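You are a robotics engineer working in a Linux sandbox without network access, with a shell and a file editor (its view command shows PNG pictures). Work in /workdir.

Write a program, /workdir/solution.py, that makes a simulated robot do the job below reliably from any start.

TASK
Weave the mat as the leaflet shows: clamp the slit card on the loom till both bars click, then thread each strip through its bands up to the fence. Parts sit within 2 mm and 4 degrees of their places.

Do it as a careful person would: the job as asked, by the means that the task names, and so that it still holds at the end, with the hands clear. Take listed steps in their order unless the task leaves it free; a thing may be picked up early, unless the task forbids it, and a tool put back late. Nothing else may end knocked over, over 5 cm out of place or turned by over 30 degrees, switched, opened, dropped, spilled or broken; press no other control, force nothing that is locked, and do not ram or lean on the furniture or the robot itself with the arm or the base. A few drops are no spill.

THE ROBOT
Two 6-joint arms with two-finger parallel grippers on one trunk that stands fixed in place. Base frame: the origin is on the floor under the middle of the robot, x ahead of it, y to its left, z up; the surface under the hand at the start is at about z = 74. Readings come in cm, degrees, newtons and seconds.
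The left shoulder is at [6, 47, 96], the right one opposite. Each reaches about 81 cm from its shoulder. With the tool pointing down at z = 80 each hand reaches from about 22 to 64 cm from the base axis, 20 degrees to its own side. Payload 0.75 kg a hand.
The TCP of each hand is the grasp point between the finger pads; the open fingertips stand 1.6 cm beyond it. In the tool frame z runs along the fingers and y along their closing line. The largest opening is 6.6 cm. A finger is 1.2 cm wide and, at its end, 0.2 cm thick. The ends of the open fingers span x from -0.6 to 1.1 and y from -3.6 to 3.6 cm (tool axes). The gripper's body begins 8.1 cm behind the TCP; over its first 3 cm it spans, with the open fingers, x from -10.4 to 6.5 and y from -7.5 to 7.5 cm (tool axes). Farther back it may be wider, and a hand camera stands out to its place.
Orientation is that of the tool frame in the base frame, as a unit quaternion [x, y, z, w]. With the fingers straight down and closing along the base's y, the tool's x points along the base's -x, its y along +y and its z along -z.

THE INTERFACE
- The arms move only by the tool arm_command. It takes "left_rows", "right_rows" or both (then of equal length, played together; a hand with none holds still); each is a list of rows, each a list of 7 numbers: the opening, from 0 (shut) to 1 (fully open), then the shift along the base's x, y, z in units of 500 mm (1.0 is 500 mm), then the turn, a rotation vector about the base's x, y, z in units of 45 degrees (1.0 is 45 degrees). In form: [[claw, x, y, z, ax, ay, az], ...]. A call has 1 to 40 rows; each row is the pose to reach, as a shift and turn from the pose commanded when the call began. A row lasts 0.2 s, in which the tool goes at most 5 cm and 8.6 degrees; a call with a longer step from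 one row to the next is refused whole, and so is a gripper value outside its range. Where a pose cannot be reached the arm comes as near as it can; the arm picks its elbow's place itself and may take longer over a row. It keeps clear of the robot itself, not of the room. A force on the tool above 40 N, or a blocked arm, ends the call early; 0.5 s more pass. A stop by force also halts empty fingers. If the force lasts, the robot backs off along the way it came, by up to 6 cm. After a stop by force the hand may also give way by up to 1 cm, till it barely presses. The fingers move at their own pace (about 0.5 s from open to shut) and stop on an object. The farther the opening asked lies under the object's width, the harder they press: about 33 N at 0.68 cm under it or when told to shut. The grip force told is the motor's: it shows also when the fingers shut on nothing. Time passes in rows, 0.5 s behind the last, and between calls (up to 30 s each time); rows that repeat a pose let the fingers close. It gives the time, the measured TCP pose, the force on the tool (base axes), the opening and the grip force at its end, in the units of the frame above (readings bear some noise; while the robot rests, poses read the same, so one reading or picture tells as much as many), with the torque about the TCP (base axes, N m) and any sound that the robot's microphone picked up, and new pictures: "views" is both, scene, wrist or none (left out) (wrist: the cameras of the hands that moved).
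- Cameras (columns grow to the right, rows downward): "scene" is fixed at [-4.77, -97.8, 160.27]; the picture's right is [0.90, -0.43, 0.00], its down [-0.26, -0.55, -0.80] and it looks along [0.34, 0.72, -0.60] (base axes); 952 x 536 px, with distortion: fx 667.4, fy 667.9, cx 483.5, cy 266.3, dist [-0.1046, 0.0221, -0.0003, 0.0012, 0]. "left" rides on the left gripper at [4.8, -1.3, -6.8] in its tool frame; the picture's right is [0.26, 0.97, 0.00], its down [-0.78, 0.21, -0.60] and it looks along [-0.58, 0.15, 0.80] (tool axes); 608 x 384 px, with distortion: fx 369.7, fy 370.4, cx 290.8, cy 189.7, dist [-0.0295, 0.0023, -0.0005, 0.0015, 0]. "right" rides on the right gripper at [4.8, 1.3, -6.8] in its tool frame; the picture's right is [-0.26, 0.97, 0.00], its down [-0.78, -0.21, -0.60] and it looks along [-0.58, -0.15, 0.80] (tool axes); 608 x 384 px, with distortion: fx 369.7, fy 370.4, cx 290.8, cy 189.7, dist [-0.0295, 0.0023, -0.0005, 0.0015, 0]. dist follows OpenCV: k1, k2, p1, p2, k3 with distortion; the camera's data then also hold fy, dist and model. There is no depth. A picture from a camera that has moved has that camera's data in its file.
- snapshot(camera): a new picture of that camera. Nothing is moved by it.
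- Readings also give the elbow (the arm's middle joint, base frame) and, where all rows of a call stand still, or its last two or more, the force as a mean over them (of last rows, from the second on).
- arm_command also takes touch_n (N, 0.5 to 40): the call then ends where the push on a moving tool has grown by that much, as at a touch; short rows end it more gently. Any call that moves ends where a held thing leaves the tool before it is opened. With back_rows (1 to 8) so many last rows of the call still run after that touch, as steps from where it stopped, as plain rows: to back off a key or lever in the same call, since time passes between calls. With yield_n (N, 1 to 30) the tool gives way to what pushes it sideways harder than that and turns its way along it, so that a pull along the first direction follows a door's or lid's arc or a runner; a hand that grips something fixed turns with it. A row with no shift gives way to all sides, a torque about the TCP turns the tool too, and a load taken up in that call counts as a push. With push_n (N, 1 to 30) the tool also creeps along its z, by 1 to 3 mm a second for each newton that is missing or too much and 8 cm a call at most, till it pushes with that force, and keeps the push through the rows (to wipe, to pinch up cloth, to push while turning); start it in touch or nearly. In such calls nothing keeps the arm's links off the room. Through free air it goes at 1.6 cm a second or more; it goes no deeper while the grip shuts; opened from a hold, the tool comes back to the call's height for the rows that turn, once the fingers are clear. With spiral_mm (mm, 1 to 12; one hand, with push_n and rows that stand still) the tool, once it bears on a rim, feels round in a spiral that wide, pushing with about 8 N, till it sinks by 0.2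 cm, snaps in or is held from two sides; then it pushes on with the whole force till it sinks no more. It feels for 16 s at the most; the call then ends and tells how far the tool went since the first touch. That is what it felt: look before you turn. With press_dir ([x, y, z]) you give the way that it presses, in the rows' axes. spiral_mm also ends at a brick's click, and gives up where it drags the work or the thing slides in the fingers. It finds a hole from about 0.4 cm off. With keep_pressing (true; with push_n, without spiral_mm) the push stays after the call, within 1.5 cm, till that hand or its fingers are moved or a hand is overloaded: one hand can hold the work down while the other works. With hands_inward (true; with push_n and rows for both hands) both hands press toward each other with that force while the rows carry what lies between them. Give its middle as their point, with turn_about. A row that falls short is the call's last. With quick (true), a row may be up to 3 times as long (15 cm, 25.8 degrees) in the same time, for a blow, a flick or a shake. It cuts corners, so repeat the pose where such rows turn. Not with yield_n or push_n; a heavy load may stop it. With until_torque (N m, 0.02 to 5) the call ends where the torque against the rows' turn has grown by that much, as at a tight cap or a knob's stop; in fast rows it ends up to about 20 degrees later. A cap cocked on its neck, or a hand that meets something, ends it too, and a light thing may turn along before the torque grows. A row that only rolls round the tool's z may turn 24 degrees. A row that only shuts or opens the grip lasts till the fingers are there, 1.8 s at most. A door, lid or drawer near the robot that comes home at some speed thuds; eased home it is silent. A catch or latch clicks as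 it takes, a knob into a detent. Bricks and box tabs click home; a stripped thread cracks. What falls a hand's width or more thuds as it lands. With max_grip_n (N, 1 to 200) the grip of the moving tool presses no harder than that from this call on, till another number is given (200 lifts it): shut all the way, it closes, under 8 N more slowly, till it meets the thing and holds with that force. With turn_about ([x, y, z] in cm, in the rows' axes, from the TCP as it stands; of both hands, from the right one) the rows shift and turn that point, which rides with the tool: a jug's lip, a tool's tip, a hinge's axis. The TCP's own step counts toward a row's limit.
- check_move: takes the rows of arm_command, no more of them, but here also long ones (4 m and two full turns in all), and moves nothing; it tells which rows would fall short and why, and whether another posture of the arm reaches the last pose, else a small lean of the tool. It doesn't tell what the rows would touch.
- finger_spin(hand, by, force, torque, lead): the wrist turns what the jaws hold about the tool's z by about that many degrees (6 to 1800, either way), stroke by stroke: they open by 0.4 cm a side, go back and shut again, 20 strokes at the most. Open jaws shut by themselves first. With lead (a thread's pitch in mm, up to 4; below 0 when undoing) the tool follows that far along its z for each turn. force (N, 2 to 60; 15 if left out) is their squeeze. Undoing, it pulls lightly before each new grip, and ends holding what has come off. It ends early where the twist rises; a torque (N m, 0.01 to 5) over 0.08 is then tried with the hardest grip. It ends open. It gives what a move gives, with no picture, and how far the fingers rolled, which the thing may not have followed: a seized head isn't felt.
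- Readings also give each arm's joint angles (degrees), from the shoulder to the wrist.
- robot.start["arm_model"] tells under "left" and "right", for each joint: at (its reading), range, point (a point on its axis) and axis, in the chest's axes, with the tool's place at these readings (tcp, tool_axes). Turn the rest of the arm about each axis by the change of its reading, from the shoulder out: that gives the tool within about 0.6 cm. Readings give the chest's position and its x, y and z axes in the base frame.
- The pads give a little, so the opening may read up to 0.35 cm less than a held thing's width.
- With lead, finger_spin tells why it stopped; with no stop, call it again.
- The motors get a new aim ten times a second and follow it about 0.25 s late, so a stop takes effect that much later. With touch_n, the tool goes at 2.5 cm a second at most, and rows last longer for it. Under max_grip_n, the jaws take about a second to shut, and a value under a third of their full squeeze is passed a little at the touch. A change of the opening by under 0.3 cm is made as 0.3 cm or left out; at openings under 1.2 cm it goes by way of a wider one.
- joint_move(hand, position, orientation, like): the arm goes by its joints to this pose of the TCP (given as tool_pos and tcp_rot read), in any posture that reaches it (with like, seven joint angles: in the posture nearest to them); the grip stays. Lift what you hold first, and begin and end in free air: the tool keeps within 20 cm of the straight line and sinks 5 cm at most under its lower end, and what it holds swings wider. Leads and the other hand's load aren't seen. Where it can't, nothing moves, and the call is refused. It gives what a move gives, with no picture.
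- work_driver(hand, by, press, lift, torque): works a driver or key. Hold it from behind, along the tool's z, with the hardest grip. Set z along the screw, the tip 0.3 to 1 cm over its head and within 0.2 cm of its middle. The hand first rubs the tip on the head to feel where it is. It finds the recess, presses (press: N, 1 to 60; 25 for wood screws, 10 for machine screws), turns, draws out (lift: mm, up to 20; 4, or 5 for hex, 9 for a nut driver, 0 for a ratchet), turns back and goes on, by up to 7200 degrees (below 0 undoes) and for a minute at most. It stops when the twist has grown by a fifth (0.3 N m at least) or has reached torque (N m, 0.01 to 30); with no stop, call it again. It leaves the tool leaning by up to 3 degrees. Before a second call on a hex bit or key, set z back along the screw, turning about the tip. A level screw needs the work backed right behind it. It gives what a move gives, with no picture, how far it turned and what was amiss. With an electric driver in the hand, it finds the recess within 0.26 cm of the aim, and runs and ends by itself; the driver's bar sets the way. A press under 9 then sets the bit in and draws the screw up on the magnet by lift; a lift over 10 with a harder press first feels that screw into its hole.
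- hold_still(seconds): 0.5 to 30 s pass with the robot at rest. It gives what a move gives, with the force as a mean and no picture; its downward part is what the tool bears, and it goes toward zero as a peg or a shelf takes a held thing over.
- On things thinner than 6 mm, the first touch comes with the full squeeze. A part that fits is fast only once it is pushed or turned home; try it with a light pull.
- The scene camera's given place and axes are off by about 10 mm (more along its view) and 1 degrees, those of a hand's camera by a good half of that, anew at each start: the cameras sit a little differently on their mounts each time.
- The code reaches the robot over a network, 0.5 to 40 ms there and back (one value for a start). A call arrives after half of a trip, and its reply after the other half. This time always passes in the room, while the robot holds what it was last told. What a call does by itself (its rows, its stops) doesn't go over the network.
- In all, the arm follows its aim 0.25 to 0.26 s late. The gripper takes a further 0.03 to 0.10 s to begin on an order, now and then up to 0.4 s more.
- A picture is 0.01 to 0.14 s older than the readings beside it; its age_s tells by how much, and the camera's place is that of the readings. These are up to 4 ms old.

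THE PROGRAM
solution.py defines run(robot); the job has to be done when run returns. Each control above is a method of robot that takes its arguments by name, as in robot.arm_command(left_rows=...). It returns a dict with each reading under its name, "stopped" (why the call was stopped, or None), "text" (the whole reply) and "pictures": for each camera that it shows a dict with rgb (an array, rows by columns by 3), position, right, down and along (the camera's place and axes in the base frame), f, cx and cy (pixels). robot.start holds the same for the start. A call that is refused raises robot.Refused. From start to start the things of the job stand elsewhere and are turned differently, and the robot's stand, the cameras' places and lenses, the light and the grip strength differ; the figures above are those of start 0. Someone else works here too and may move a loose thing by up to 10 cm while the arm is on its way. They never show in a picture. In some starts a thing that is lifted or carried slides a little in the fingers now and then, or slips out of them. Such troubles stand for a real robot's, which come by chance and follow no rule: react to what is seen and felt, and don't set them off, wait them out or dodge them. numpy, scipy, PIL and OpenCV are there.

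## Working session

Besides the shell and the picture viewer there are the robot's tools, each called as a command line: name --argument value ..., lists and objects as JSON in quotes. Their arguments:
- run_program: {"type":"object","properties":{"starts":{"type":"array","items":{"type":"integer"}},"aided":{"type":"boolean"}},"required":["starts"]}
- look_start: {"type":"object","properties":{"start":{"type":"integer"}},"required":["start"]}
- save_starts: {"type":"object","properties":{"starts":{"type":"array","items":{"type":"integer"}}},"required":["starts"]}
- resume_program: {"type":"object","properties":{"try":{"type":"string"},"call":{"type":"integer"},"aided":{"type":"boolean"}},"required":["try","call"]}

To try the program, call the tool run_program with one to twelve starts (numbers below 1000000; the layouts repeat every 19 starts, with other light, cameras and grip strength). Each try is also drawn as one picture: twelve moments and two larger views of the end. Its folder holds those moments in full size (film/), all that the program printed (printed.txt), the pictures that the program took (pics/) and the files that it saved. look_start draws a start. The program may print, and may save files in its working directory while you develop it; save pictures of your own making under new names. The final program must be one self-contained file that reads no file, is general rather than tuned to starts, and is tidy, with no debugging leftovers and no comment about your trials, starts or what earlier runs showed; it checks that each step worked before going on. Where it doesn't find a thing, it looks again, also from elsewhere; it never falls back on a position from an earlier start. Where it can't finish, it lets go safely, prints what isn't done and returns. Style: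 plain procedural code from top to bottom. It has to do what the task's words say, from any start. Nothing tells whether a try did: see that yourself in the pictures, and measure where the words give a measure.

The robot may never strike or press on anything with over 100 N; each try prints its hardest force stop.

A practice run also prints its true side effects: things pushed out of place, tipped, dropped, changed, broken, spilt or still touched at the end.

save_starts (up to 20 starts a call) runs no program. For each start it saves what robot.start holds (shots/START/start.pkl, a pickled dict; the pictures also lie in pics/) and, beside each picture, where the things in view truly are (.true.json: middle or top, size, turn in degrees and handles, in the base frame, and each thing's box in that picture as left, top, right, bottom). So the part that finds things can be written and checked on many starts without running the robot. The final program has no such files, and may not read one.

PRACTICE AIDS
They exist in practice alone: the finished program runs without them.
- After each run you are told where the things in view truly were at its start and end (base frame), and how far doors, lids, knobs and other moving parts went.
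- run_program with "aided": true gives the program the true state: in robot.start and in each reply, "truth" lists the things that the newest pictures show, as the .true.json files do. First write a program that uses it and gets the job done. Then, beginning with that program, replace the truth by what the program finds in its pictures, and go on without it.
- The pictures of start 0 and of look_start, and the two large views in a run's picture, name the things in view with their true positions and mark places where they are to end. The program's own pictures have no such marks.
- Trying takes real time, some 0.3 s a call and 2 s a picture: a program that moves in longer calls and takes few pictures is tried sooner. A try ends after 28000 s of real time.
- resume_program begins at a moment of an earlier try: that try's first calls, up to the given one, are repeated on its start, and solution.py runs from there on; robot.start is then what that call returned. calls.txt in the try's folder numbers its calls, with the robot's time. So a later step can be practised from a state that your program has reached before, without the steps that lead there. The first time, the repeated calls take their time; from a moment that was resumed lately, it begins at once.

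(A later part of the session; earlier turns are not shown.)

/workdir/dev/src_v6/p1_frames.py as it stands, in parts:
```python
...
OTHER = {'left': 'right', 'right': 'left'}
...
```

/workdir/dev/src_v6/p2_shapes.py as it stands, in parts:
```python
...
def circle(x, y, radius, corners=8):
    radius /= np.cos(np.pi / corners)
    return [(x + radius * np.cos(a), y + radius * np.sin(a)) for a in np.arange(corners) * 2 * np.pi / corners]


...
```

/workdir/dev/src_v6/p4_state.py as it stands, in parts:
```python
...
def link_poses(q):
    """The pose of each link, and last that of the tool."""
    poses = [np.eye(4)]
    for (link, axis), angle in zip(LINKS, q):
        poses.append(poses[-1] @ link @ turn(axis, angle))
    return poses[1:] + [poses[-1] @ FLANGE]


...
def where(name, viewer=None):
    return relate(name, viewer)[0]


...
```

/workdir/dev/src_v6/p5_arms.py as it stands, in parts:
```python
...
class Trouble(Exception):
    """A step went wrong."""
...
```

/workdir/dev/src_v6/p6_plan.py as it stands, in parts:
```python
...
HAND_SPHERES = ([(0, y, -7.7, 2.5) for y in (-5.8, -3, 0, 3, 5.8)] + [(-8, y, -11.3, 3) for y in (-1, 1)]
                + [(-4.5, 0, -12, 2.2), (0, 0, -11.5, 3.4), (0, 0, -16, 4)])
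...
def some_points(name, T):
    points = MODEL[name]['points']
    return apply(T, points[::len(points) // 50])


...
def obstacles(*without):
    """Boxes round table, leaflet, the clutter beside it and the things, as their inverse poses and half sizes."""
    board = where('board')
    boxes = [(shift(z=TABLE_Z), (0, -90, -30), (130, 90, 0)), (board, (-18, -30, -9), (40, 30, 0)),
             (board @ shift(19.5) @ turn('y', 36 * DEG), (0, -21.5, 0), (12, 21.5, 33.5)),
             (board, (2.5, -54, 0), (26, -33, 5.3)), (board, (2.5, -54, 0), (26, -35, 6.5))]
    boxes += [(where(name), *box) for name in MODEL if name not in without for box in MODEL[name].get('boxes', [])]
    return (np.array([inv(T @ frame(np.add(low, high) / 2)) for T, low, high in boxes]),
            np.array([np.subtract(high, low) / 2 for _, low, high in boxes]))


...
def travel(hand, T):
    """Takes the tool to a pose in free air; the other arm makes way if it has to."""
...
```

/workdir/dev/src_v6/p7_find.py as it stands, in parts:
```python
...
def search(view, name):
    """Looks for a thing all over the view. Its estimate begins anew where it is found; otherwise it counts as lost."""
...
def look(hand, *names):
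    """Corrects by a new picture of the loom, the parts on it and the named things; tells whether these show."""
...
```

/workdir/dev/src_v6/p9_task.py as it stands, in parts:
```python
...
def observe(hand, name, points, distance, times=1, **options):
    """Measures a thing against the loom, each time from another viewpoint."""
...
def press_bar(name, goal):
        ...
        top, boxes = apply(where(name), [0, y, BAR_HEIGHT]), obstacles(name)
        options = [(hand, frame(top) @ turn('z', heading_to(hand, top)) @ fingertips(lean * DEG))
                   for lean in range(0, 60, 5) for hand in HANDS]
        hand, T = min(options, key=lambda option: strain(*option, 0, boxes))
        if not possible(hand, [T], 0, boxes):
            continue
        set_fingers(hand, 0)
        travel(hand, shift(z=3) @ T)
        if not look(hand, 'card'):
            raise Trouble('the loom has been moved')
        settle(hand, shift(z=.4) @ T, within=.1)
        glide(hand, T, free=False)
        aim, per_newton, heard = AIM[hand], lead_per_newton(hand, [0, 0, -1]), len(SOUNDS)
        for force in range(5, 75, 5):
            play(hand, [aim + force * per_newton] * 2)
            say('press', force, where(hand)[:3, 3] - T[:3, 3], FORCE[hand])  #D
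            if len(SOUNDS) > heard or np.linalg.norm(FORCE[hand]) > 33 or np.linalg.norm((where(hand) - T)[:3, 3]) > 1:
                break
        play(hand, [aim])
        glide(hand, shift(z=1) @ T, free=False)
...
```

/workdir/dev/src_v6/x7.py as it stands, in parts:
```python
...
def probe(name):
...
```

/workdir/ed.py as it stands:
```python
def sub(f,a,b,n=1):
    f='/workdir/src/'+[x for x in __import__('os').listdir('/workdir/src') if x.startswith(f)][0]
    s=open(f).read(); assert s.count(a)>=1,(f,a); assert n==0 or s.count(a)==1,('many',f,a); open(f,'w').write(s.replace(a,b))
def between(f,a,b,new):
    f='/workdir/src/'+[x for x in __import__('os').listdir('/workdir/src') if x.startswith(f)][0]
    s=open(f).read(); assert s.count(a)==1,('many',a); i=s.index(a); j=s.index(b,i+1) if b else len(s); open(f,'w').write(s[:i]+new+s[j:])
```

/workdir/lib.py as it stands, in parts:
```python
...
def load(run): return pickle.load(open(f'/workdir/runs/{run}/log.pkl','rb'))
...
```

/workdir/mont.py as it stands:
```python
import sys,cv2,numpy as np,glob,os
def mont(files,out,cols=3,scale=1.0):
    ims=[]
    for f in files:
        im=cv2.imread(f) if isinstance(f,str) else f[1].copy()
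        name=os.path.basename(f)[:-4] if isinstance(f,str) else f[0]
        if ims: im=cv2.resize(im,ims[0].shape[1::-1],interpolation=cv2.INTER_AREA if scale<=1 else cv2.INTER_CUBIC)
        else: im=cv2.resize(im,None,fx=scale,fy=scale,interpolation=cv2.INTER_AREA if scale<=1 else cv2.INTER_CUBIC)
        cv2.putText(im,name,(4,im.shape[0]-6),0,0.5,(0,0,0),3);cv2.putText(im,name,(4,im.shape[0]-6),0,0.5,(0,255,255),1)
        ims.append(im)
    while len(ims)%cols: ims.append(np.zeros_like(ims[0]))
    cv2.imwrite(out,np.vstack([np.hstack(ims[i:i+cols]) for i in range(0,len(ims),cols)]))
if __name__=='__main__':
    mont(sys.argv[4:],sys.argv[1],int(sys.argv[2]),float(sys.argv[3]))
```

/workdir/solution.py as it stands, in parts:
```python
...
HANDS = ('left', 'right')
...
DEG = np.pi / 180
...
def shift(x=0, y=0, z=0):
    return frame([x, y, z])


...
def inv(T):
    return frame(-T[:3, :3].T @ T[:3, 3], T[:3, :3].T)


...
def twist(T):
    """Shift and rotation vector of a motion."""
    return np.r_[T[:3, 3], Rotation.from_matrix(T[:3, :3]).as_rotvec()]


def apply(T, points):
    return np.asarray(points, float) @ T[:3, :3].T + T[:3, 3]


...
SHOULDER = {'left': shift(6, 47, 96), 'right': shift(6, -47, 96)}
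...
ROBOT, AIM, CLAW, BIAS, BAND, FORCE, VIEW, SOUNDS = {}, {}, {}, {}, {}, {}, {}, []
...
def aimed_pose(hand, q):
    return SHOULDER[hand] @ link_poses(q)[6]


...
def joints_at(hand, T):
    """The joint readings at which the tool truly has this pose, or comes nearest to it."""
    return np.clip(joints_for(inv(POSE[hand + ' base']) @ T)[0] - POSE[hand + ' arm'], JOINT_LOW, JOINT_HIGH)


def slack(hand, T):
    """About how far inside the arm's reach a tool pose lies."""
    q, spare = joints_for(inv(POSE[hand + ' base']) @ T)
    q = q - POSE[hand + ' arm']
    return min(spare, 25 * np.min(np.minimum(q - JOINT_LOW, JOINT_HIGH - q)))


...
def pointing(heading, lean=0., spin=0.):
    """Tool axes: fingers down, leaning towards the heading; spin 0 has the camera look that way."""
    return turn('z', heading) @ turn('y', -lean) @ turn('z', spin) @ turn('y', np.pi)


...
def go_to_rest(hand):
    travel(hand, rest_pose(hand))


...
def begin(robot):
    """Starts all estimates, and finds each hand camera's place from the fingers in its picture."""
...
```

View /workdir/my/a.png

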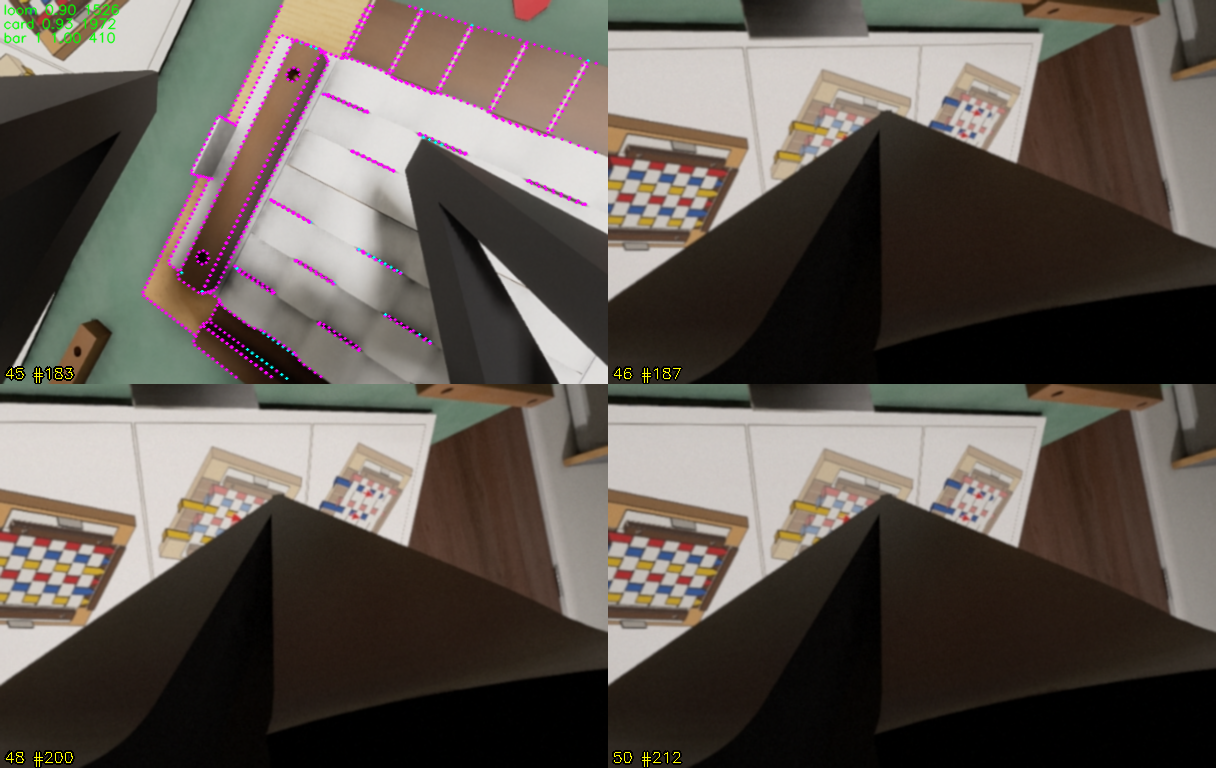

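```bash
cd /workdir; cat build.sh; cat > src/x8.py <<'E'
def run(robot):
    begin(robot)
    for hand in HANDS:
        go_to_rest(hand)
    out = []
    rng = np.random.default_rng(int(abs(robot.start['left_tool_pos'][0] * 1000 + robot.start['right_tool_pos'][1] * 77)))
    t0 = time.time()
    while len(out) < 900 and time.time() - t0 < 900:
        hand = HANDS[len(out) % 2]
        side = np.sign(SHOULDER[hand][1, 3])
        T = shift(*rng.uniform([20, -20, 75], [50, 50, 100]) * [1, side, 1]) @ pointing(rng.uniform(-np.pi, np.pi), rng.uniform(0, 60) * DEG, rng.uniform(-np.pi, np.pi))
        q = joints_at(hand, T)
        wrist = apply(T, [0, 0, -20])
        if slack(hand, T) < .2 or not (wrist[0] < 20 and abs(wrist[1]) < 25 or q[2] > 35 * DEG):
            continue
        start = aimed_pose(hand, AIM[hand])
        qs = np.linspace(AIM[hand], q, 41)[1:]
        rows = []
        for k in qs:
            P = aimed_pose(hand, k)
            rows.append([1, *(P[:3, 3] - start[:3, 3]) / 50, *twist(P @ inv(start))[3:] / (45 * DEG)])
            if np.linalg.norm(rows[-1][4:]) > 3.8: break
        try:
            text = robot.check_move(**{hand + '_rows': np.array(rows).tolist()})['text']
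        except robot.Refused as e:
            text = 'REFUSED ' + str(e)
        out.append((hand, qs[:len(rows)], text))
    pickle.dump(out, open('probe.pkl', 'wb'))
    print(len(out), out[0][2], out[1][2], out[2][2])
E
./build.sh debug src/p[1-9]*.py src/x8.py; tail -5 solution.py
```

```text
#!/bin/bash
# build.sh debug part... | final part...
cd /workdir; mode=$1; shift
if [ $mode = debug ]; then cat src/p0_debug.py "$@" > solution.py; else cat "$@" | grep -v '#D$' > solution.py; fi
python3 -c "import ast;ast.parse(open('solution.py').read())"
        except robot.Refused as e:
            text = 'REFUSED ' + str(e)
        out.append((hand, qs[:len(rows)], text))
    pickle.dump(out, open('probe.pkl', 'wb'))
    print(len(out), out[0][2], out[1][2], out[2][2])
```

run_program --starts '[5,8,2]' --aided true

```text
start 5: the program ran to its end; ended at 19 s after 904 calls; force stops 0; side effects: none; picture: runs/013_start5/film.png
truly, at the start (base frame, cm): slit card middle [51.5, 28.6, 75.9], turned 91.0 degrees; red card strip middle [51.4, -12.6, 75.9], turned -88.0 degrees; blue card strip middle [29.0, -20.6, 75.0], turned -87.0 degrees; yellow card strip middle [61.0, -12.6, 75.9], turned -92.0 degrees; red card strip middle [31.5, 2.3, 75.7], turned -105.0 degrees; blue card strip middle [39.2, -17.3, 75.9], turned 92.0 degrees; yellow card strip middle [46.6, -12.6, 75.9], turned -92.0 degrees; clamp bar middle [66.0, 29.6, 75.6], turned -93.0 degrees; clamp bar middle [66.0, -12.4, 75.6], turned -87.0 degrees; weaving loom middle [50.5, 8.1, 76.9], turned -90.0 degrees; yellow painting t-shirt middle [63.2, -32.5, 79.2], its own corners (two of the hem, then the upper outer ends) [[74.2, -30.0, 79.5], [73.9, -37.5, 78.9],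 [66.0, -39.2, 79.1], [66.2, -26.2, 79.2]], the middle of its top edge [74.3, -32.3, 79.1], 28% lying open; weaving board middle [61.5, 8.6, 74.4], turned -90.0 degrees; folded yellow t-shirt middle [64.0, -33.4, 77.1], turned -89.0 degrees; folded yellow t-shirt middle [65.0, -33.0, 75.0], turned -91.0 degrees
truly, at the end (base frame, cm): slit card middle [51.5, 28.6, 75.9], turned 91.0 degrees; red card strip middle [51.4, -12.6, 75.9], turned -88.0 degrees; blue card strip middle [29.0, -20.6, 75.0], turned -87.0 degrees; yellow card strip middle [61.0, -12.6, 75.9], turned -92.0 degrees; red card strip middle [31.5, 2.3, 75.7], turned -105.0 degrees; blue card strip middle [39.2, -17.3, 75.9], turned 92.0 degrees; yellow card strip middle [46.6, -12.6, 75.9], turned -92.0 degrees; clamp bar middle [66.0, 29.6, 75.6], turned -93.0 degrees; clamp bar middle [66.0, -12.4, 75.6], turned -87.0 degrees; yellow painting t-shirt middle [63.2, -32.5, 79.2], its own corners (two of the hem, then the upper outer ends) [[74.2, -30.0, 79.5], [73.9, -37.5, 78.9], [66.0, -39.2, 79.1], [66.2, -26.2, 79.2]], the middle of its top edge [74.3, -32.3, 79.1], 28% lying open; white wavy ring middle [59.0, -51.8, 74.5], turned -38.0 degrees; folded yellow t-shirt middle [64.0, -33.4, 77.1], turned -89.0 degrees; folded yellow t-shirt middle [65.0, -33.0, 75.0], turned -91.0 degrees; weaving loom middle [50.5, 8.1, 76.9], turned -90.0 degrees
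900 left hand would fall short: row 38, 39, 40 (row 38: the arm would meet the robot's body; short by 0.6 cm and 2.0 degrees; no clear posture reaches the last pose from here; it does with the tool turned by [-14.0, 17.0, 20.0] degrees about the base axes) every row is in reach every row is in reach

start 8: the program ran to its end; ended at 35 s after 904 calls; force stops 0; side effects: none; picture: runs/013_start8/film.png
truly, at the start (base frame, cm): slit card middle [50.5, 24.6, 75.9], turned -88.0 degrees; red card strip middle [51.4, -17.6, 75.9], turned -88.0 degrees; blue card strip middle [33.8, -26.1, 75.9], turned -114.0 degrees; yellow card strip middle [61.0, -17.6, 75.9], turned -92.0 degrees; red card strip middle [41.8, -17.6, 75.9], turned -88.0 degrees; blue card strip middle [56.2, -17.6, 75.9], turned -90.0 degrees; yellow card strip middle [46.6, -17.6, 75.9], turned -92.0 degrees; clamp bar middle [66.0, 24.6, 75.6], turned -93.0 degrees; clamp bar middle [66.0, -17.4, 75.6], turned -87.0 degrees; weaving loom middle [50.5, 3.1, 76.9], turned -90.0 degrees; weaving board middle [61.5, 3.6, 74.4], turned -90.0 degrees
truly, at the end (base frame, cm): slit card middle [50.5, 24.6, 75.9], turned -88.0 degrees; red card strip middle [51.4, -17.6, 75.9], turned -88.0 degrees; blue card strip middle [33.8, -26.1, 75.9], turned -114.0 degrees; yellow card strip middle [61.0, -17.6, 75.9], turned -92.0 degrees; red card strip middle [41.8, -17.6, 75.9], turned -88.0 degrees; blue card strip middle [56.2, -17.6, 75.9], turned -90.0 degrees; yellow card strip middle [46.6, -17.6, 75.9], turned -92.0 degrees; clamp bar middle [66.0, 24.6, 75.6], turned -93.0 degrees; clamp bar middle [66.0, -17.4, 75.6], turned -87.0 degrees; yellow painting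 t-shirt middle [63.2, -37.5, 79.2], its own corners (two of the hem, then the upper outer ends) [[74.2, -35.0, 79.5], [73.9, -42.5, 78.9], [66.0, -44.2, 79.1], [66.2, -31.2, 79.2]], the middle of its top edge [74.3, -37.3, 79.1], 28% lying open; folded yellow t-shirt middle [64.0, -38.4, 77.1], turned -89.0 degrees; folded yellow t-shirt middle [65.0, -38.0, 75.0], turned -91.0 degrees; white wavy ring middle [59.0, -56.8, 74.5], turned -38.0 degrees
900 every row is in reach every row is in reach every row is in reach

start 2: the program ran to its end; ended at 40 s after 904 calls; force stops 0; side effects: none; picture: runs/013_start2/film.png
truly, at the start (base frame, cm): slit card middle [55.5, 19.6, 75.9], turned -88.0 degrees; red card strip middle [56.4, -22.6, 75.9], turned -88.0 degrees; blue card strip middle [42.0, -22.6, 75.9], turned -90.0 degrees; yellow card strip middle [66.0, -22.6, 75.9], turned -92.0 degrees; red card strip middle [46.8, -22.6, 75.9], turned -88.0 degrees; blue card strip middle [61.2, -22.6, 75.9], turned -90.0 degrees; yellow card strip middle [34.7, -16.7, 75.0], turned 100.0 degrees; clamp bar middle [71.0, 19.6, 75.6], turned -93.0 degrees; clamp bar middle [71.0, -22.4, 75.6], turned -87.0 degrees; weaving loom middle [55.5, -1.9, 76.9], turned -90.0 degrees; yellow painting t-shirt middle [68.2, -42.5, 79.2], its own corners (two of the hem, then the upper outer ends) [[79.2, -40.0, 79.5], [78.9, -47.5, 78.9], [71.0, -49.2, 79.1], [71.2, -36.2, 79.2]], the middle of its top edge [79.3, -42.3, 79.1], 28% lying open; folded yellow t-shirt middle [69.0, -43.4, 77.1], turned -89.0 degrees; folded yellow t-shirt middle [70.0, -43.0, 75.0], turned -91.0 degrees; weaving board middle [66.5, -1.4, 74.4], turned -90.0 degrees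; white wavy ring middle [64.0, -61.8, 74.5], turned -38.0 degrees
truly, at the end (base frame, cm): slit card middle [55.5, 19.6, 75.9], turned -88.0 degrees; red card strip middle [56.4, -22.6, 75.9], turned -88.0 degrees; blue card strip middle [42.0, -22.6, 75.9], turned -90.0 degrees; yellow card strip middle [66.0, -22.6, 75.9], turned -92.0 degrees; red card strip middle [46.8, -22.6, 75.9], turned -88.0 degrees; blue card strip middle [61.2, -22.6, 75.9], turned -90.0 degrees; yellow card strip middle [34.7, -16.7, 75.0], turned 100.0 degrees; clamp bar middle [71.0, 19.6, 75.6], turned -93.0 degrees; clamp bar middle [71.0, -22.4, 75.6], turned -87.0 degrees; yellow painting t-shirt middle [68.2, -42.5, 79.2], its own corners (two of the hem, then the upper outer ends) [[79.2, -40.0, 79.5], [78.9, -47.5, 78.9], [71.0, -49.2, 79.1], [71.2, -36.2, 79.2]], the middle of its top edge [79.3, -42.3, 79.1], 28% lying open
900 every row is in reach every row is in reach every row is in reach
```

```bash
cd /workdir; export OPENBLAS_NUM_THREADS=1; ./build.sh final src/p[1-9]*.py; cat > t13.py <<'E'
from lib import *
import re,collections
D=[]
why=collections.Counter()
for s in (5,8,2):
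    for hand,qs,text in pickle.load(open(f'runs/013_start{s}/probe.pkl','rb')):
        m=re.search(r'\(row (\d+): ([^;]*);',text)
        why[m.group(2) if m else text[:30]]+=1
        D.append((s,hand,qs,int(m.group(1))-1 if m else None,m.group(2) if m else None))
if __name__=='__main__':
    print(why)
    im=np.full((1000,1400,3),255,np.uint8)
    for s,hand,qs,k,w in D:
        q=qs[-1] if k is None else qs[k]
        P=[SHOULDER[hand]@T for T in link_poses(q)]
        wr=P[3][:3,3]
        col=(200,200,200) if k is None else {5:(0,0,255),8:(0,160,0),2:(255,0,0)}[s] if 'body' in w else (0,200,255)
        ox=0 if hand=='left' else 700
        cv2.circle(im,(int(ox+350-wr[1]*5),int(400-wr[0]*10)),2,col,-1)
        cv2.circle(im,(int(ox+100+wr[0]*10),int(750-(wr[2]-100)*10)),2,col,-1) if abs(wr[1])<25 else None
    for ox in (0,700):
        for x in (0,10,20,30): cv2.line(im,(ox,400-x*10),(ox+690,400-x*10),(0,0,0),1); cv2.line(im,(ox+100+x*10,500),(ox+100+x*10,990),(0,0,0),1)
        cv2.line(im,(ox+350,0),(ox+350,450),(0,0,0),1)
    cv2.imwrite('my/a.png',im)
E
python3 t13.py
```

```text
Counter({'every row is in reach': 2379, "the arm would meet the robot's body": 321})
```

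View /workdir/my/a.png

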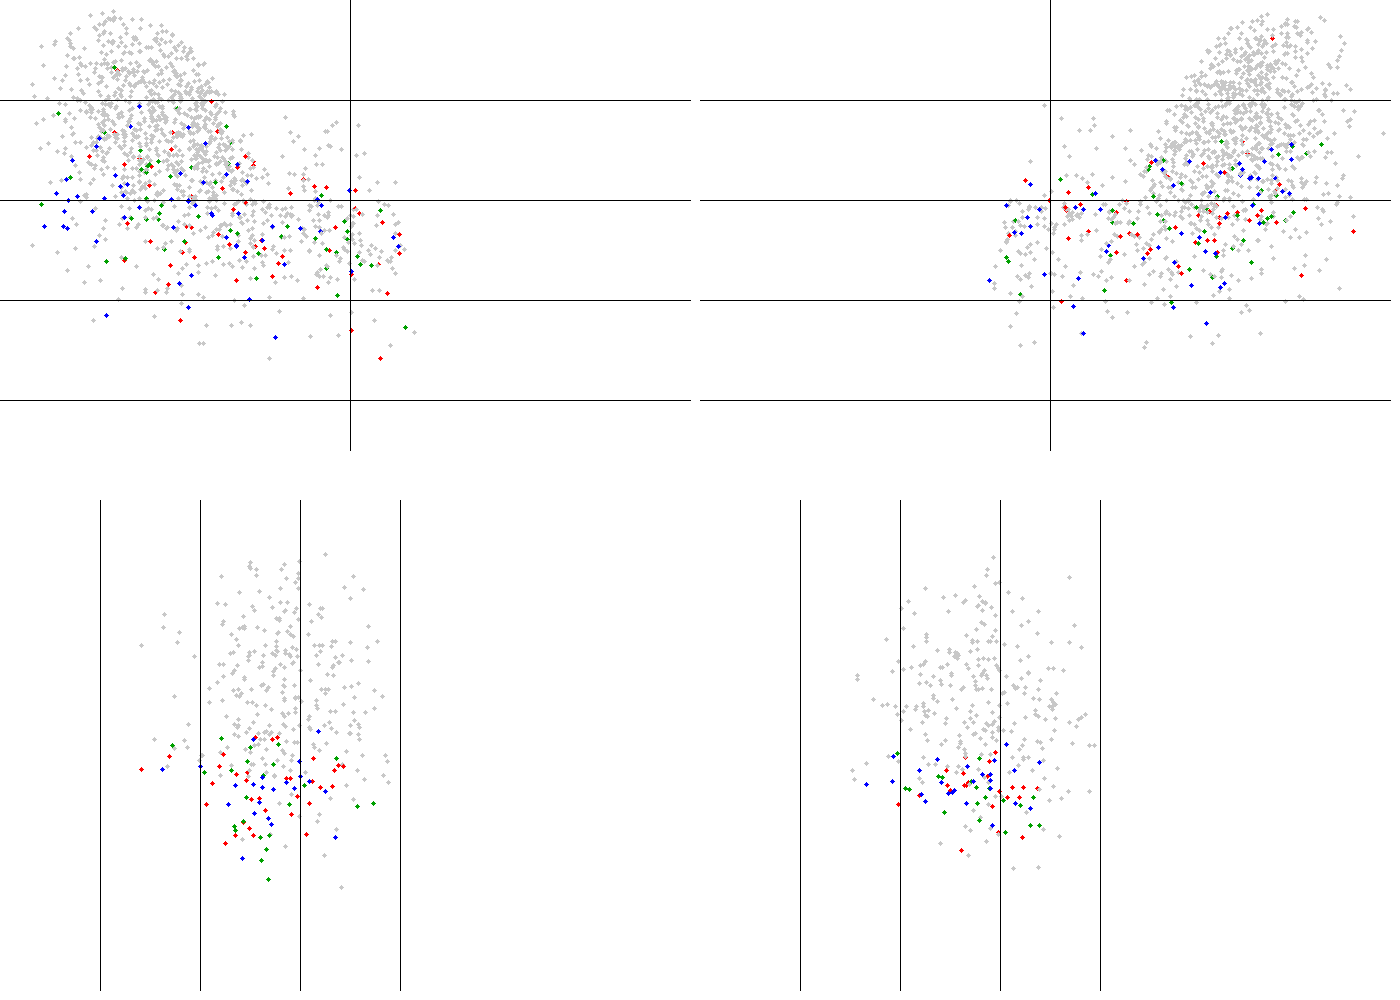

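```bash
cd /workdir; export OPENBLAS_NUM_THREADS=1; cat > t14.py <<'E'
from t13 import *
from scipy.optimize import minimize
X=[];Y=[];H=[];Q=[]
for s,hand,qs,k,w in D:
    for q,y in ([(qs[-1],0)] if k is None else [(qs[k],1),(qs[max(0,k-2)],0)]):
        X.append(SHOULDER[hand]@link_poses(q)[6]);Y.append(y);H.append(hand);Q.append(q)
X=np.array(X);Y=np.array(Y);Q=np.array(Q)
S=np.array(HAND_SPHERES+[(5,0,-7.5,2),(0,3.3,1,.5),(0,-3.3,1,.5),(0,0,-20,4)],float)
C=np.einsum('nij,kj->nki',X[:,:3,:3],S[:,:3])+X[:,None,:3,3]
def dist(p):
    out=np.stack([C[...,0]-p[0],C[...,2]-p[1]],-1)
    d=np.linalg.norm(np.maximum(out,0),axis=-1)+np.minimum(out.max(-1),0)-S[:,3]
    return d.min(1),d.argmin(1)
def loss(p): return np.mean(np.logaddexp(0,dist(p)[0]*(2*Y-1)))
if __name__=='__main__':
    r=minimize(loss,[15,85],method='Nelder-Mead');print(r.x,r.fun)
    d,a=dist(r.x)
    print('fail',np.percentile(d[Y==1],[0,5,25,50,75,95,100]),'ok',np.percentile(d[Y==0],[0,.5,1,2,5,10]))
    im=np.full((1000,1400,3),255,np.uint8)
    for i in np.argsort(Y):
        c=C[i,a[i]]
        col=(0,0,255) if Y[i] else (200,200,200)
        cv2.circle(im,(int(700-c[1]*10),int(300-d[i]*20)),2,col,-1)
        cv2.circle(im,(int(100+c[0]*20),int(800-(c[2]-85)*20)),2,col,-1)
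    cv2.line(im,(0,300),(1400,300),(0,0,0),1)
    for x in (0,10,20,30): cv2.line(im,(100+x*20,500),(100+x*20,990),(0,0,0),1)
    cv2.line(im,(0,800),(1400,800),(0,0,0),1)
    cv2.imwrite('my/a.png',im)
E
python3 t14.py
```

```text
[17.45 83.88] 0.17281838234867425
fail [-2.56 -1.81 -0.97 -0.37  0.78  3.21 10.8 ] ok [-1.27 -0.63 -0.3   0.09  0.62  1.28]
```

View /workdir/my/a.png

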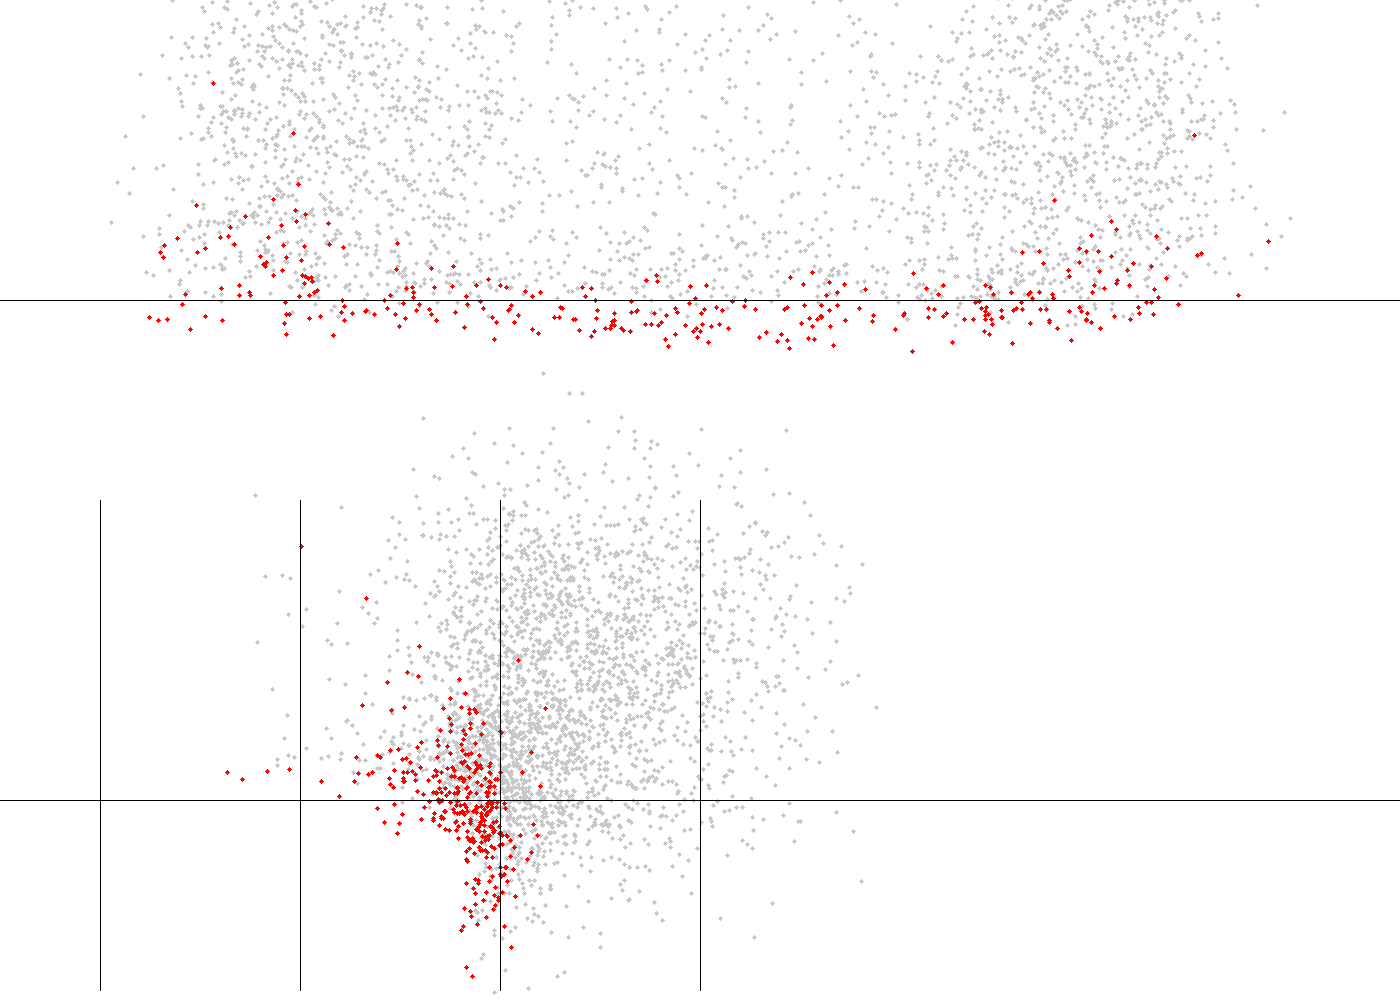

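```bash
cd /workdir; export OPENBLAS_NUM_THREADS=1; cat > t15.py <<'E'
from t14 import *
def bd(lo,hi):
    A=C.copy();A[...,1]=np.abs(A[...,1])
    out=np.maximum(np.array(lo)-A,A-np.array(hi))
    return (np.linalg.norm(np.maximum(out,0),axis=-1)+np.minimum(out.max(-1),0)-S[:,3])
def dist(p):
    d=np.minimum(bd((-50,-99,0),(p[0],99,p[1])),bd((-50,47-p[4],0),(p[2],47+p[4],p[3])))
    return d.min(1),d.argmin(1)
def loss(p): return np.mean(np.logaddexp(0,2*dist(p)[0]*(2*Y-1))*np.where(Y,6,1))
r=minimize(loss,[17,84,16,90,9],method='Nelder-Mead');print(r.x,r.fun)
for p in (r.x,[18.5,85,18,93,10]):
    d,a=dist(p)
    print('fail',np.percentile(d[Y==1],[0,5,25,50,75,90,95,100]),'ok',np.percentile(d[Y==0],[0,.5,1,2,5,10,20]))
for i in np.nonzero((Y==1)&(d>-.3))[0]: print(H[i],round(d[i],1),S[a[i]],C[i,a[i]],Q[i]/DEG,X[i,:3,3])
E
python3 t15.py
```

```text
[18.23 84.54 15.9  91.88  6.02] 0.32030039791814147
fail [-3.23 -2.65 -1.94 -1.36 -0.66 -0.08  0.21  2.8 ] ok [-2.46 -1.66 -1.46 -1.02 -0.5   0.06  1.22]
fail [-5.01 -4.11 -2.89 -2.1  -1.48 -0.81 -0.4   1.68] ok [-4.8  -3.61 -3.15 -2.7  -1.81 -0.9   0.2 ]
left 0.5 [ 0.  -5.8 -7.7  2.5] [16.87 26.83 87.97] [-67.31   2.93  51.67  36.45  22.83  49.83] [21.99 20.69 82.59]
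left 0.1 [ 0.  -5.8 -7.7  2.5] [15.88  4.37 87.6 ] [-75.69  31.88   3.32  23.9   63.2   -9.43] [23.72  6.75 82.53]
left 0.0 [ -8.    1.  -11.3   3. ] [ 7.1  37.15 96.03] [-81.36 -33.33  67.73  39.61  85.61  75.27] [19.43 43.14 93.86]
left -0.2 [0.  3.3 1.  0.5] [ 18.8  -12.93  81.04] [ -77.57   48.63  -28.87    8.96   48.02 -155.78] [ 21.67 -13.34  82.9 ]
right 0.2 [ 5.   0.  -7.5  2. ] [ 13.85 -21.38  87.22] [ 80.69   3.58  56.2  -66.11  41.   163.93] [ 22.02 -23.36  83.95]
left -0.1 [ 5.   0.  -7.5  2. ] [15.53  5.38 86.86] [ -77.96   29.57    9.44   23.4    66.96 -132.25] [21.22 10.63 82.24]
left -0.3 [ 0.  -3.3  1.   0.5] [ 18.74 -14.46  82.93] [-88.72  58.59 -46.93  43.41  66.83  22.07] [ 20.02 -15.79  85.84]
left -0.2 [ 0.   5.8 -7.7  2.5] [17.51  4.24 87.32] [ -75.55   35.57   -2.39   10.47   45.82 -108.58] [21.33 -2.07 81.12]
left 0.6 [ 0.  -3.3  1.   0.5] [19.62 24.65 82.13] [-77.74   8.65  43.38  37.2   47.28  47.89] [20.61 21.54 83.24]
left -0.1 [ -8.    1.  -11.3   3. ] [21.36 38.74 82.02] [-15.04  18.6   62.98 -91.51  58.81 -24.98] [22.39 24.91 82.69]
left 1.7 [ -8.    1.  -11.3   3. ] [10.06 48.68 97.68] [ 33.64 -73.18  75.02 -47.2   72.22 -90.01] [20.95 40.18 96.31]
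right 0.2 [ 0.  -5.8 -7.7  2.5] [ 16.94 -11.27  87.73] [ 68.81  25.41  16.26  -8.99  45.56 141.51] [23.17 -8.88 80.78]
left 0.0 [ 0.   5.8 -7.7  2.5] [14.95 -9.09 87.5 ] [ -80.59   56.04  -43.02   20.51   65.43 -149.6 ] [ 22.37 -12.83  82.61]
left 0.4 [ 0.  -5.8 -7.7  2.5] [16.1  30.36 87.9 ] [-50.15  -2.28  59.35  18.72  27.9   17.39] [23.19 31.09 81.4 ]
left -0.1 [0.  3.3 1.  0.5] [18.95 21.15 80.83] [ -59.15   10.21   38.73    0.45   40.08 -133.29] [22.1  20.24 81.88]
```

```bash
cd /workdir; export OPENBLAS_NUM_THREADS=1; python3 - <<'E'
from ed import *
sub('p6','''    """Boxes round table, leaflet, the clutter beside it and the things, as their inverse poses and half sizes."""''','''    """Boxes round table, leaflet, the clutter beside it, the robot's stand and the things: inverse poses and half sizes."""''')
sub('p6','''(board, (2.5, -54, 0), (26, -35, 6.5))]
''','''(board, (2.5, -54, 0), (26, -35, 6.5)),
             (np.eye(4), (-20, -60, 0), (19.8, 60, 86.3)), *((SHOULDER[hand], (-10, -10, -20), (13, 10, -1.5)) for hand in HANDS)]
''')
sub('p9','''        if not look(hand, 'card'):
            raise Trouble('the loom has been moved')
''','''        if not look(hand, 'card'):
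            observe(OTHER[hand], name, some_points(name, where(name)), 16, work=[where(hand), T])
            travel(hand, shift(z=3) @ T)
''')
E
grep -n "TROUBLE\|JOB\|pick" runs/012_start4/said.txt runs/012_start0/said.txt runs/012_start3/said.txt | cut -c1-160
```

```text
runs/012_start4/said.txt:25: 218.1 #40 JOB card on its pegs
runs/012_start4/said.txt:28: 224.3 #42 pick card left 0.44 lean 20.0 [-11.12, 0.0] roll 0.0
runs/012_start4/said.txt:55: 306.2 #87 JOB bar 1 on the far pegs
runs/012_start4/said.txt:58: 316.2 #89 pick bar 1 right 4.29 lean 40.0 [0.0, 0.0] roll 16.0
runs/012_start4/said.txt:62: 335.6 #99 TROUBLE the bar 1 has been moved
runs/012_start4/said.txt:67: 362.6 #112 pick bar 1 right 4.39 lean 35.0 [-0.0, -5.5] roll -20.0
runs/012_start4/said.txt:98: 440.6 #168 JOB bar 2 on the near pegs
runs/012_start4/said.txt:101: 446.9 #170 pick bar 2 left 1.61 lean 20.0 [0.0, -2.0] roll 20.0
runs/012_start4/said.txt:136: 543.2 #227 JOB red 1 strip in lane 1
runs/012_start4/said.txt:138: 550.8 #230 pick red 1 right 0.1 lean 0.0 [0.0, -8.12] roll 0.0
runs/012_start4/said.txt:181: 651.5 #288 JOB red 2 strip in lane 4
runs/012_start4/said.txt:183: 658.6 #291 pick red 2 right 0.1 lean 0.0 [0.0, -8.12] roll 0.0
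runs/012_start4/said.txt:225: 761.2 #351 JOB blue 1 strip in lane 2
runs/012_start4/said.txt:227: 768.0 #353 pick blue 1 right 0.1 lean 0.0 [0.0, -8.12] roll 0.0
runs/012_start4/said.txt:272: 847.0 #416 TROUBLE the blue 1 does not go through its bands
runs/012_start4/said.txt:275: 876.2 #430 pick blue 1 right 0.37 lean 0.0 [0.0, -8.12] roll 0.0
runs/012_start4/said.txt:316: 991.3 #492 JOB blue 2 strip in lane 5
runs/012_start4/said.txt:318: 997.9 #494 pick blue 2 right 0.13 lean 5.0 [0.0, -8.12] roll 0.0
runs/012_start4/said.txt:360:1097.6 #553 JOB yellow 1 strip in lane 3
runs/012_start4/said.txt:363:1104.8 #555 pick yellow 1 right 0.1 lean 0.0 [0.0, -8.12] roll 0.0
runs/012_start4/said.txt:407:1219.0 #616 JOB yellow 2 strip in lane 6
runs/012_start4/said.txt:409:1225.3 #618 pick yellow 2 right 0.21 lean 10.0 [0.0, -8.12] roll 0.0
runs/012_start4/said.txt:456:1303.8 #684 TROUBLE the yellow 2 does not go through its bands
runs/012_start4/said.txt:459:1331.8 #697 TROUBLE no grip takes the yellow 2 to its place
runs/012_start4/said.txt:462:1354.3 #706 pick yellow 2 right 1.03 lean 10.0 [0.0, -8.12] roll 0.0
runs/012_start0/said.txt:28: 242.7 #48 JOB card on its pegs
runs/012_start0/said.txt:31: 247.3 #50 pick card left 0.0 lean 0.0 [-11.12, 0.0] roll 0.0
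runs/012_start0/said.txt:59: 302.1 #90 JOB bar 1 on the far pegs
runs/012_start0/said.txt:62: 311.6 #93 pick bar 1 left 2.64 lean 35.0 [-0.0, 3.5] roll -4.0
runs/012_start0/said.txt:96: 393.0 #148 JOB bar 2 on the near pegs
runs/012_start0/said.txt:99: 400.4 #151 pick bar 2 right 0.33 lean 10.0 [0.0, -2.0] roll 4.0
runs/012_start0/said.txt:134: 504.5 #211 JOB red 1 strip in lane 1
runs/012_start0/said.txt:136: 510.7 #213 pick red 1 right 0.1 lean 0.0 [0.0, -8.12] roll 0.0
runs/012_start0/said.txt:184: 627.9 #279 JOB red 2 strip in lane 4
runs/012_start0/said.txt:186: 635.7 #281 pick red 2 right 0.13 lean 5.0 [0.0, -8.12] roll 0.0
runs/012_start0/said.txt:229: 745.1 #343 JOB blue 1 strip in lane 2
runs/012_start0/said.txt:231: 751.2 #345 pick blue 1 right 0.1 lean 0.0 [0.0, -8.12] roll 0.0
runs/012_start0/said.txt:273: 849.6 #404 JOB blue 2 strip in lane 5
runs/012_start0/said.txt:275: 855.9 #406 pick blue 2 right 0.21 lean 10.0 [0.0, -8.12] roll 0.0
runs/012_start0/said.txt:319: 969.6 #464 JOB yellow 1 strip in lane 3
runs/012_start0/said.txt:321: 976.6 #466 pick yellow 1 right 0.1 lean 0.0 [0.0, -8.12] roll 0.0
runs/012_start0/said.txt:362:1078.1 #526 JOB yellow 2 strip in lane 6
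runs/012_start0/said.txt:364:1084.8 #528 pick yellow 2 right 0.54 lean 20.0 [0.0, -8.12] roll 0.0
runs/012_start0/said.txt:409:1173.7 #594 TROUBLE the yellow 2 does not go through its bands
runs/012_start0/said.txt:412:1203.3 #607 pick yellow 2 right 0.96 lean 15.0 [0.0, -8.12] roll 0.0
runs/012_start0/said.txt:458:1286.4 #673 TROUBLE the yellow 2 does not go through its bands
runs/012_start0/said.txt:461:1316.9 #687 pick yellow 2 right 1.52 lean 25.0 [0.0, -8.12] roll 0.0
runs/012_start3/said.txt:20: 196.1 #32 JOB card on its pegs
runs/012_start3/said.txt:24: 202.2 #34 pick card left 0.0 lean 0.0 [-11.12, 0.0] roll 0.0
runs/012_start3/said.txt:50: 256.0 #71 JOB bar 2 on the far pegs
runs/012_start3/said.txt:53: 262.5 #73 pick bar 2 left 0.0 lean 0.0 [0.0, 0.0] roll 0.0
runs/012_start3/said.txt:89: 362.7 #130 JOB bar 1 on the near pegs
runs/012_start3/said.txt:92: 368.8 #132 pick bar 1 right 0.29 lean 15.0 [0.0, 0.0] roll -4.0
runs/012_start3/said.txt:103: 400.9 #148 TROUBLE no viewpoint for the left hand
runs/012_start3/said.txt:107: 438.3 #162 pick bar 1 right 0.31 lean 15.0 [-0.0, 0.0] roll 4.0
runs/012_start3/said.txt:140: 531.9 #218 JOB red 1 strip in lane 1
runs/012_start3/said.txt:142: 539.5 #221 pick red 1 right 0.1 lean 0.0 [0.0, -8.12] roll 0.0
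runs/012_start3/said.txt:203: 675.7 #306 JOB red 2 strip in lane 4
runs/012_start3/said.txt:205: 683.0 #308 pick red 2 right 0.21 lean 10.0 [0.0, -8.12] roll 0.0
runs/012_start3/said.txt:252: 802.2 #375 JOB blue 1 strip in lane 2
runs/012_start3/said.txt:254: 810.3 #378 pick blue 1 right 0.1 lean 0.0 [0.0, -8.12] roll 0.0
runs/012_start3/said.txt:296: 922.0 #439 JOB blue 2 strip in lane 5
runs/012_start3/said.txt:298: 929.5 #441 pick blue 2 right 0.46 lean 15.0 [0.0, -8.12] roll 0.0
runs/012_start3/said.txt:341:1050.5 #501 JOB yellow 1 strip in lane 3
runs/012_start3/said.txt:343:1057.1 #503 pick yellow 1 right 0.13 lean 5.0 [0.0, -8.12] roll 0.0
runs/012_start3/said.txt:387:1160.5 #562 JOB yellow 2 strip in lane 6
runs/012_start3/said.txt:391:1177.4 #568 pick yellow 2 right 0.77 lean 20.0 [0.0, -8.12] roll 0.0
```

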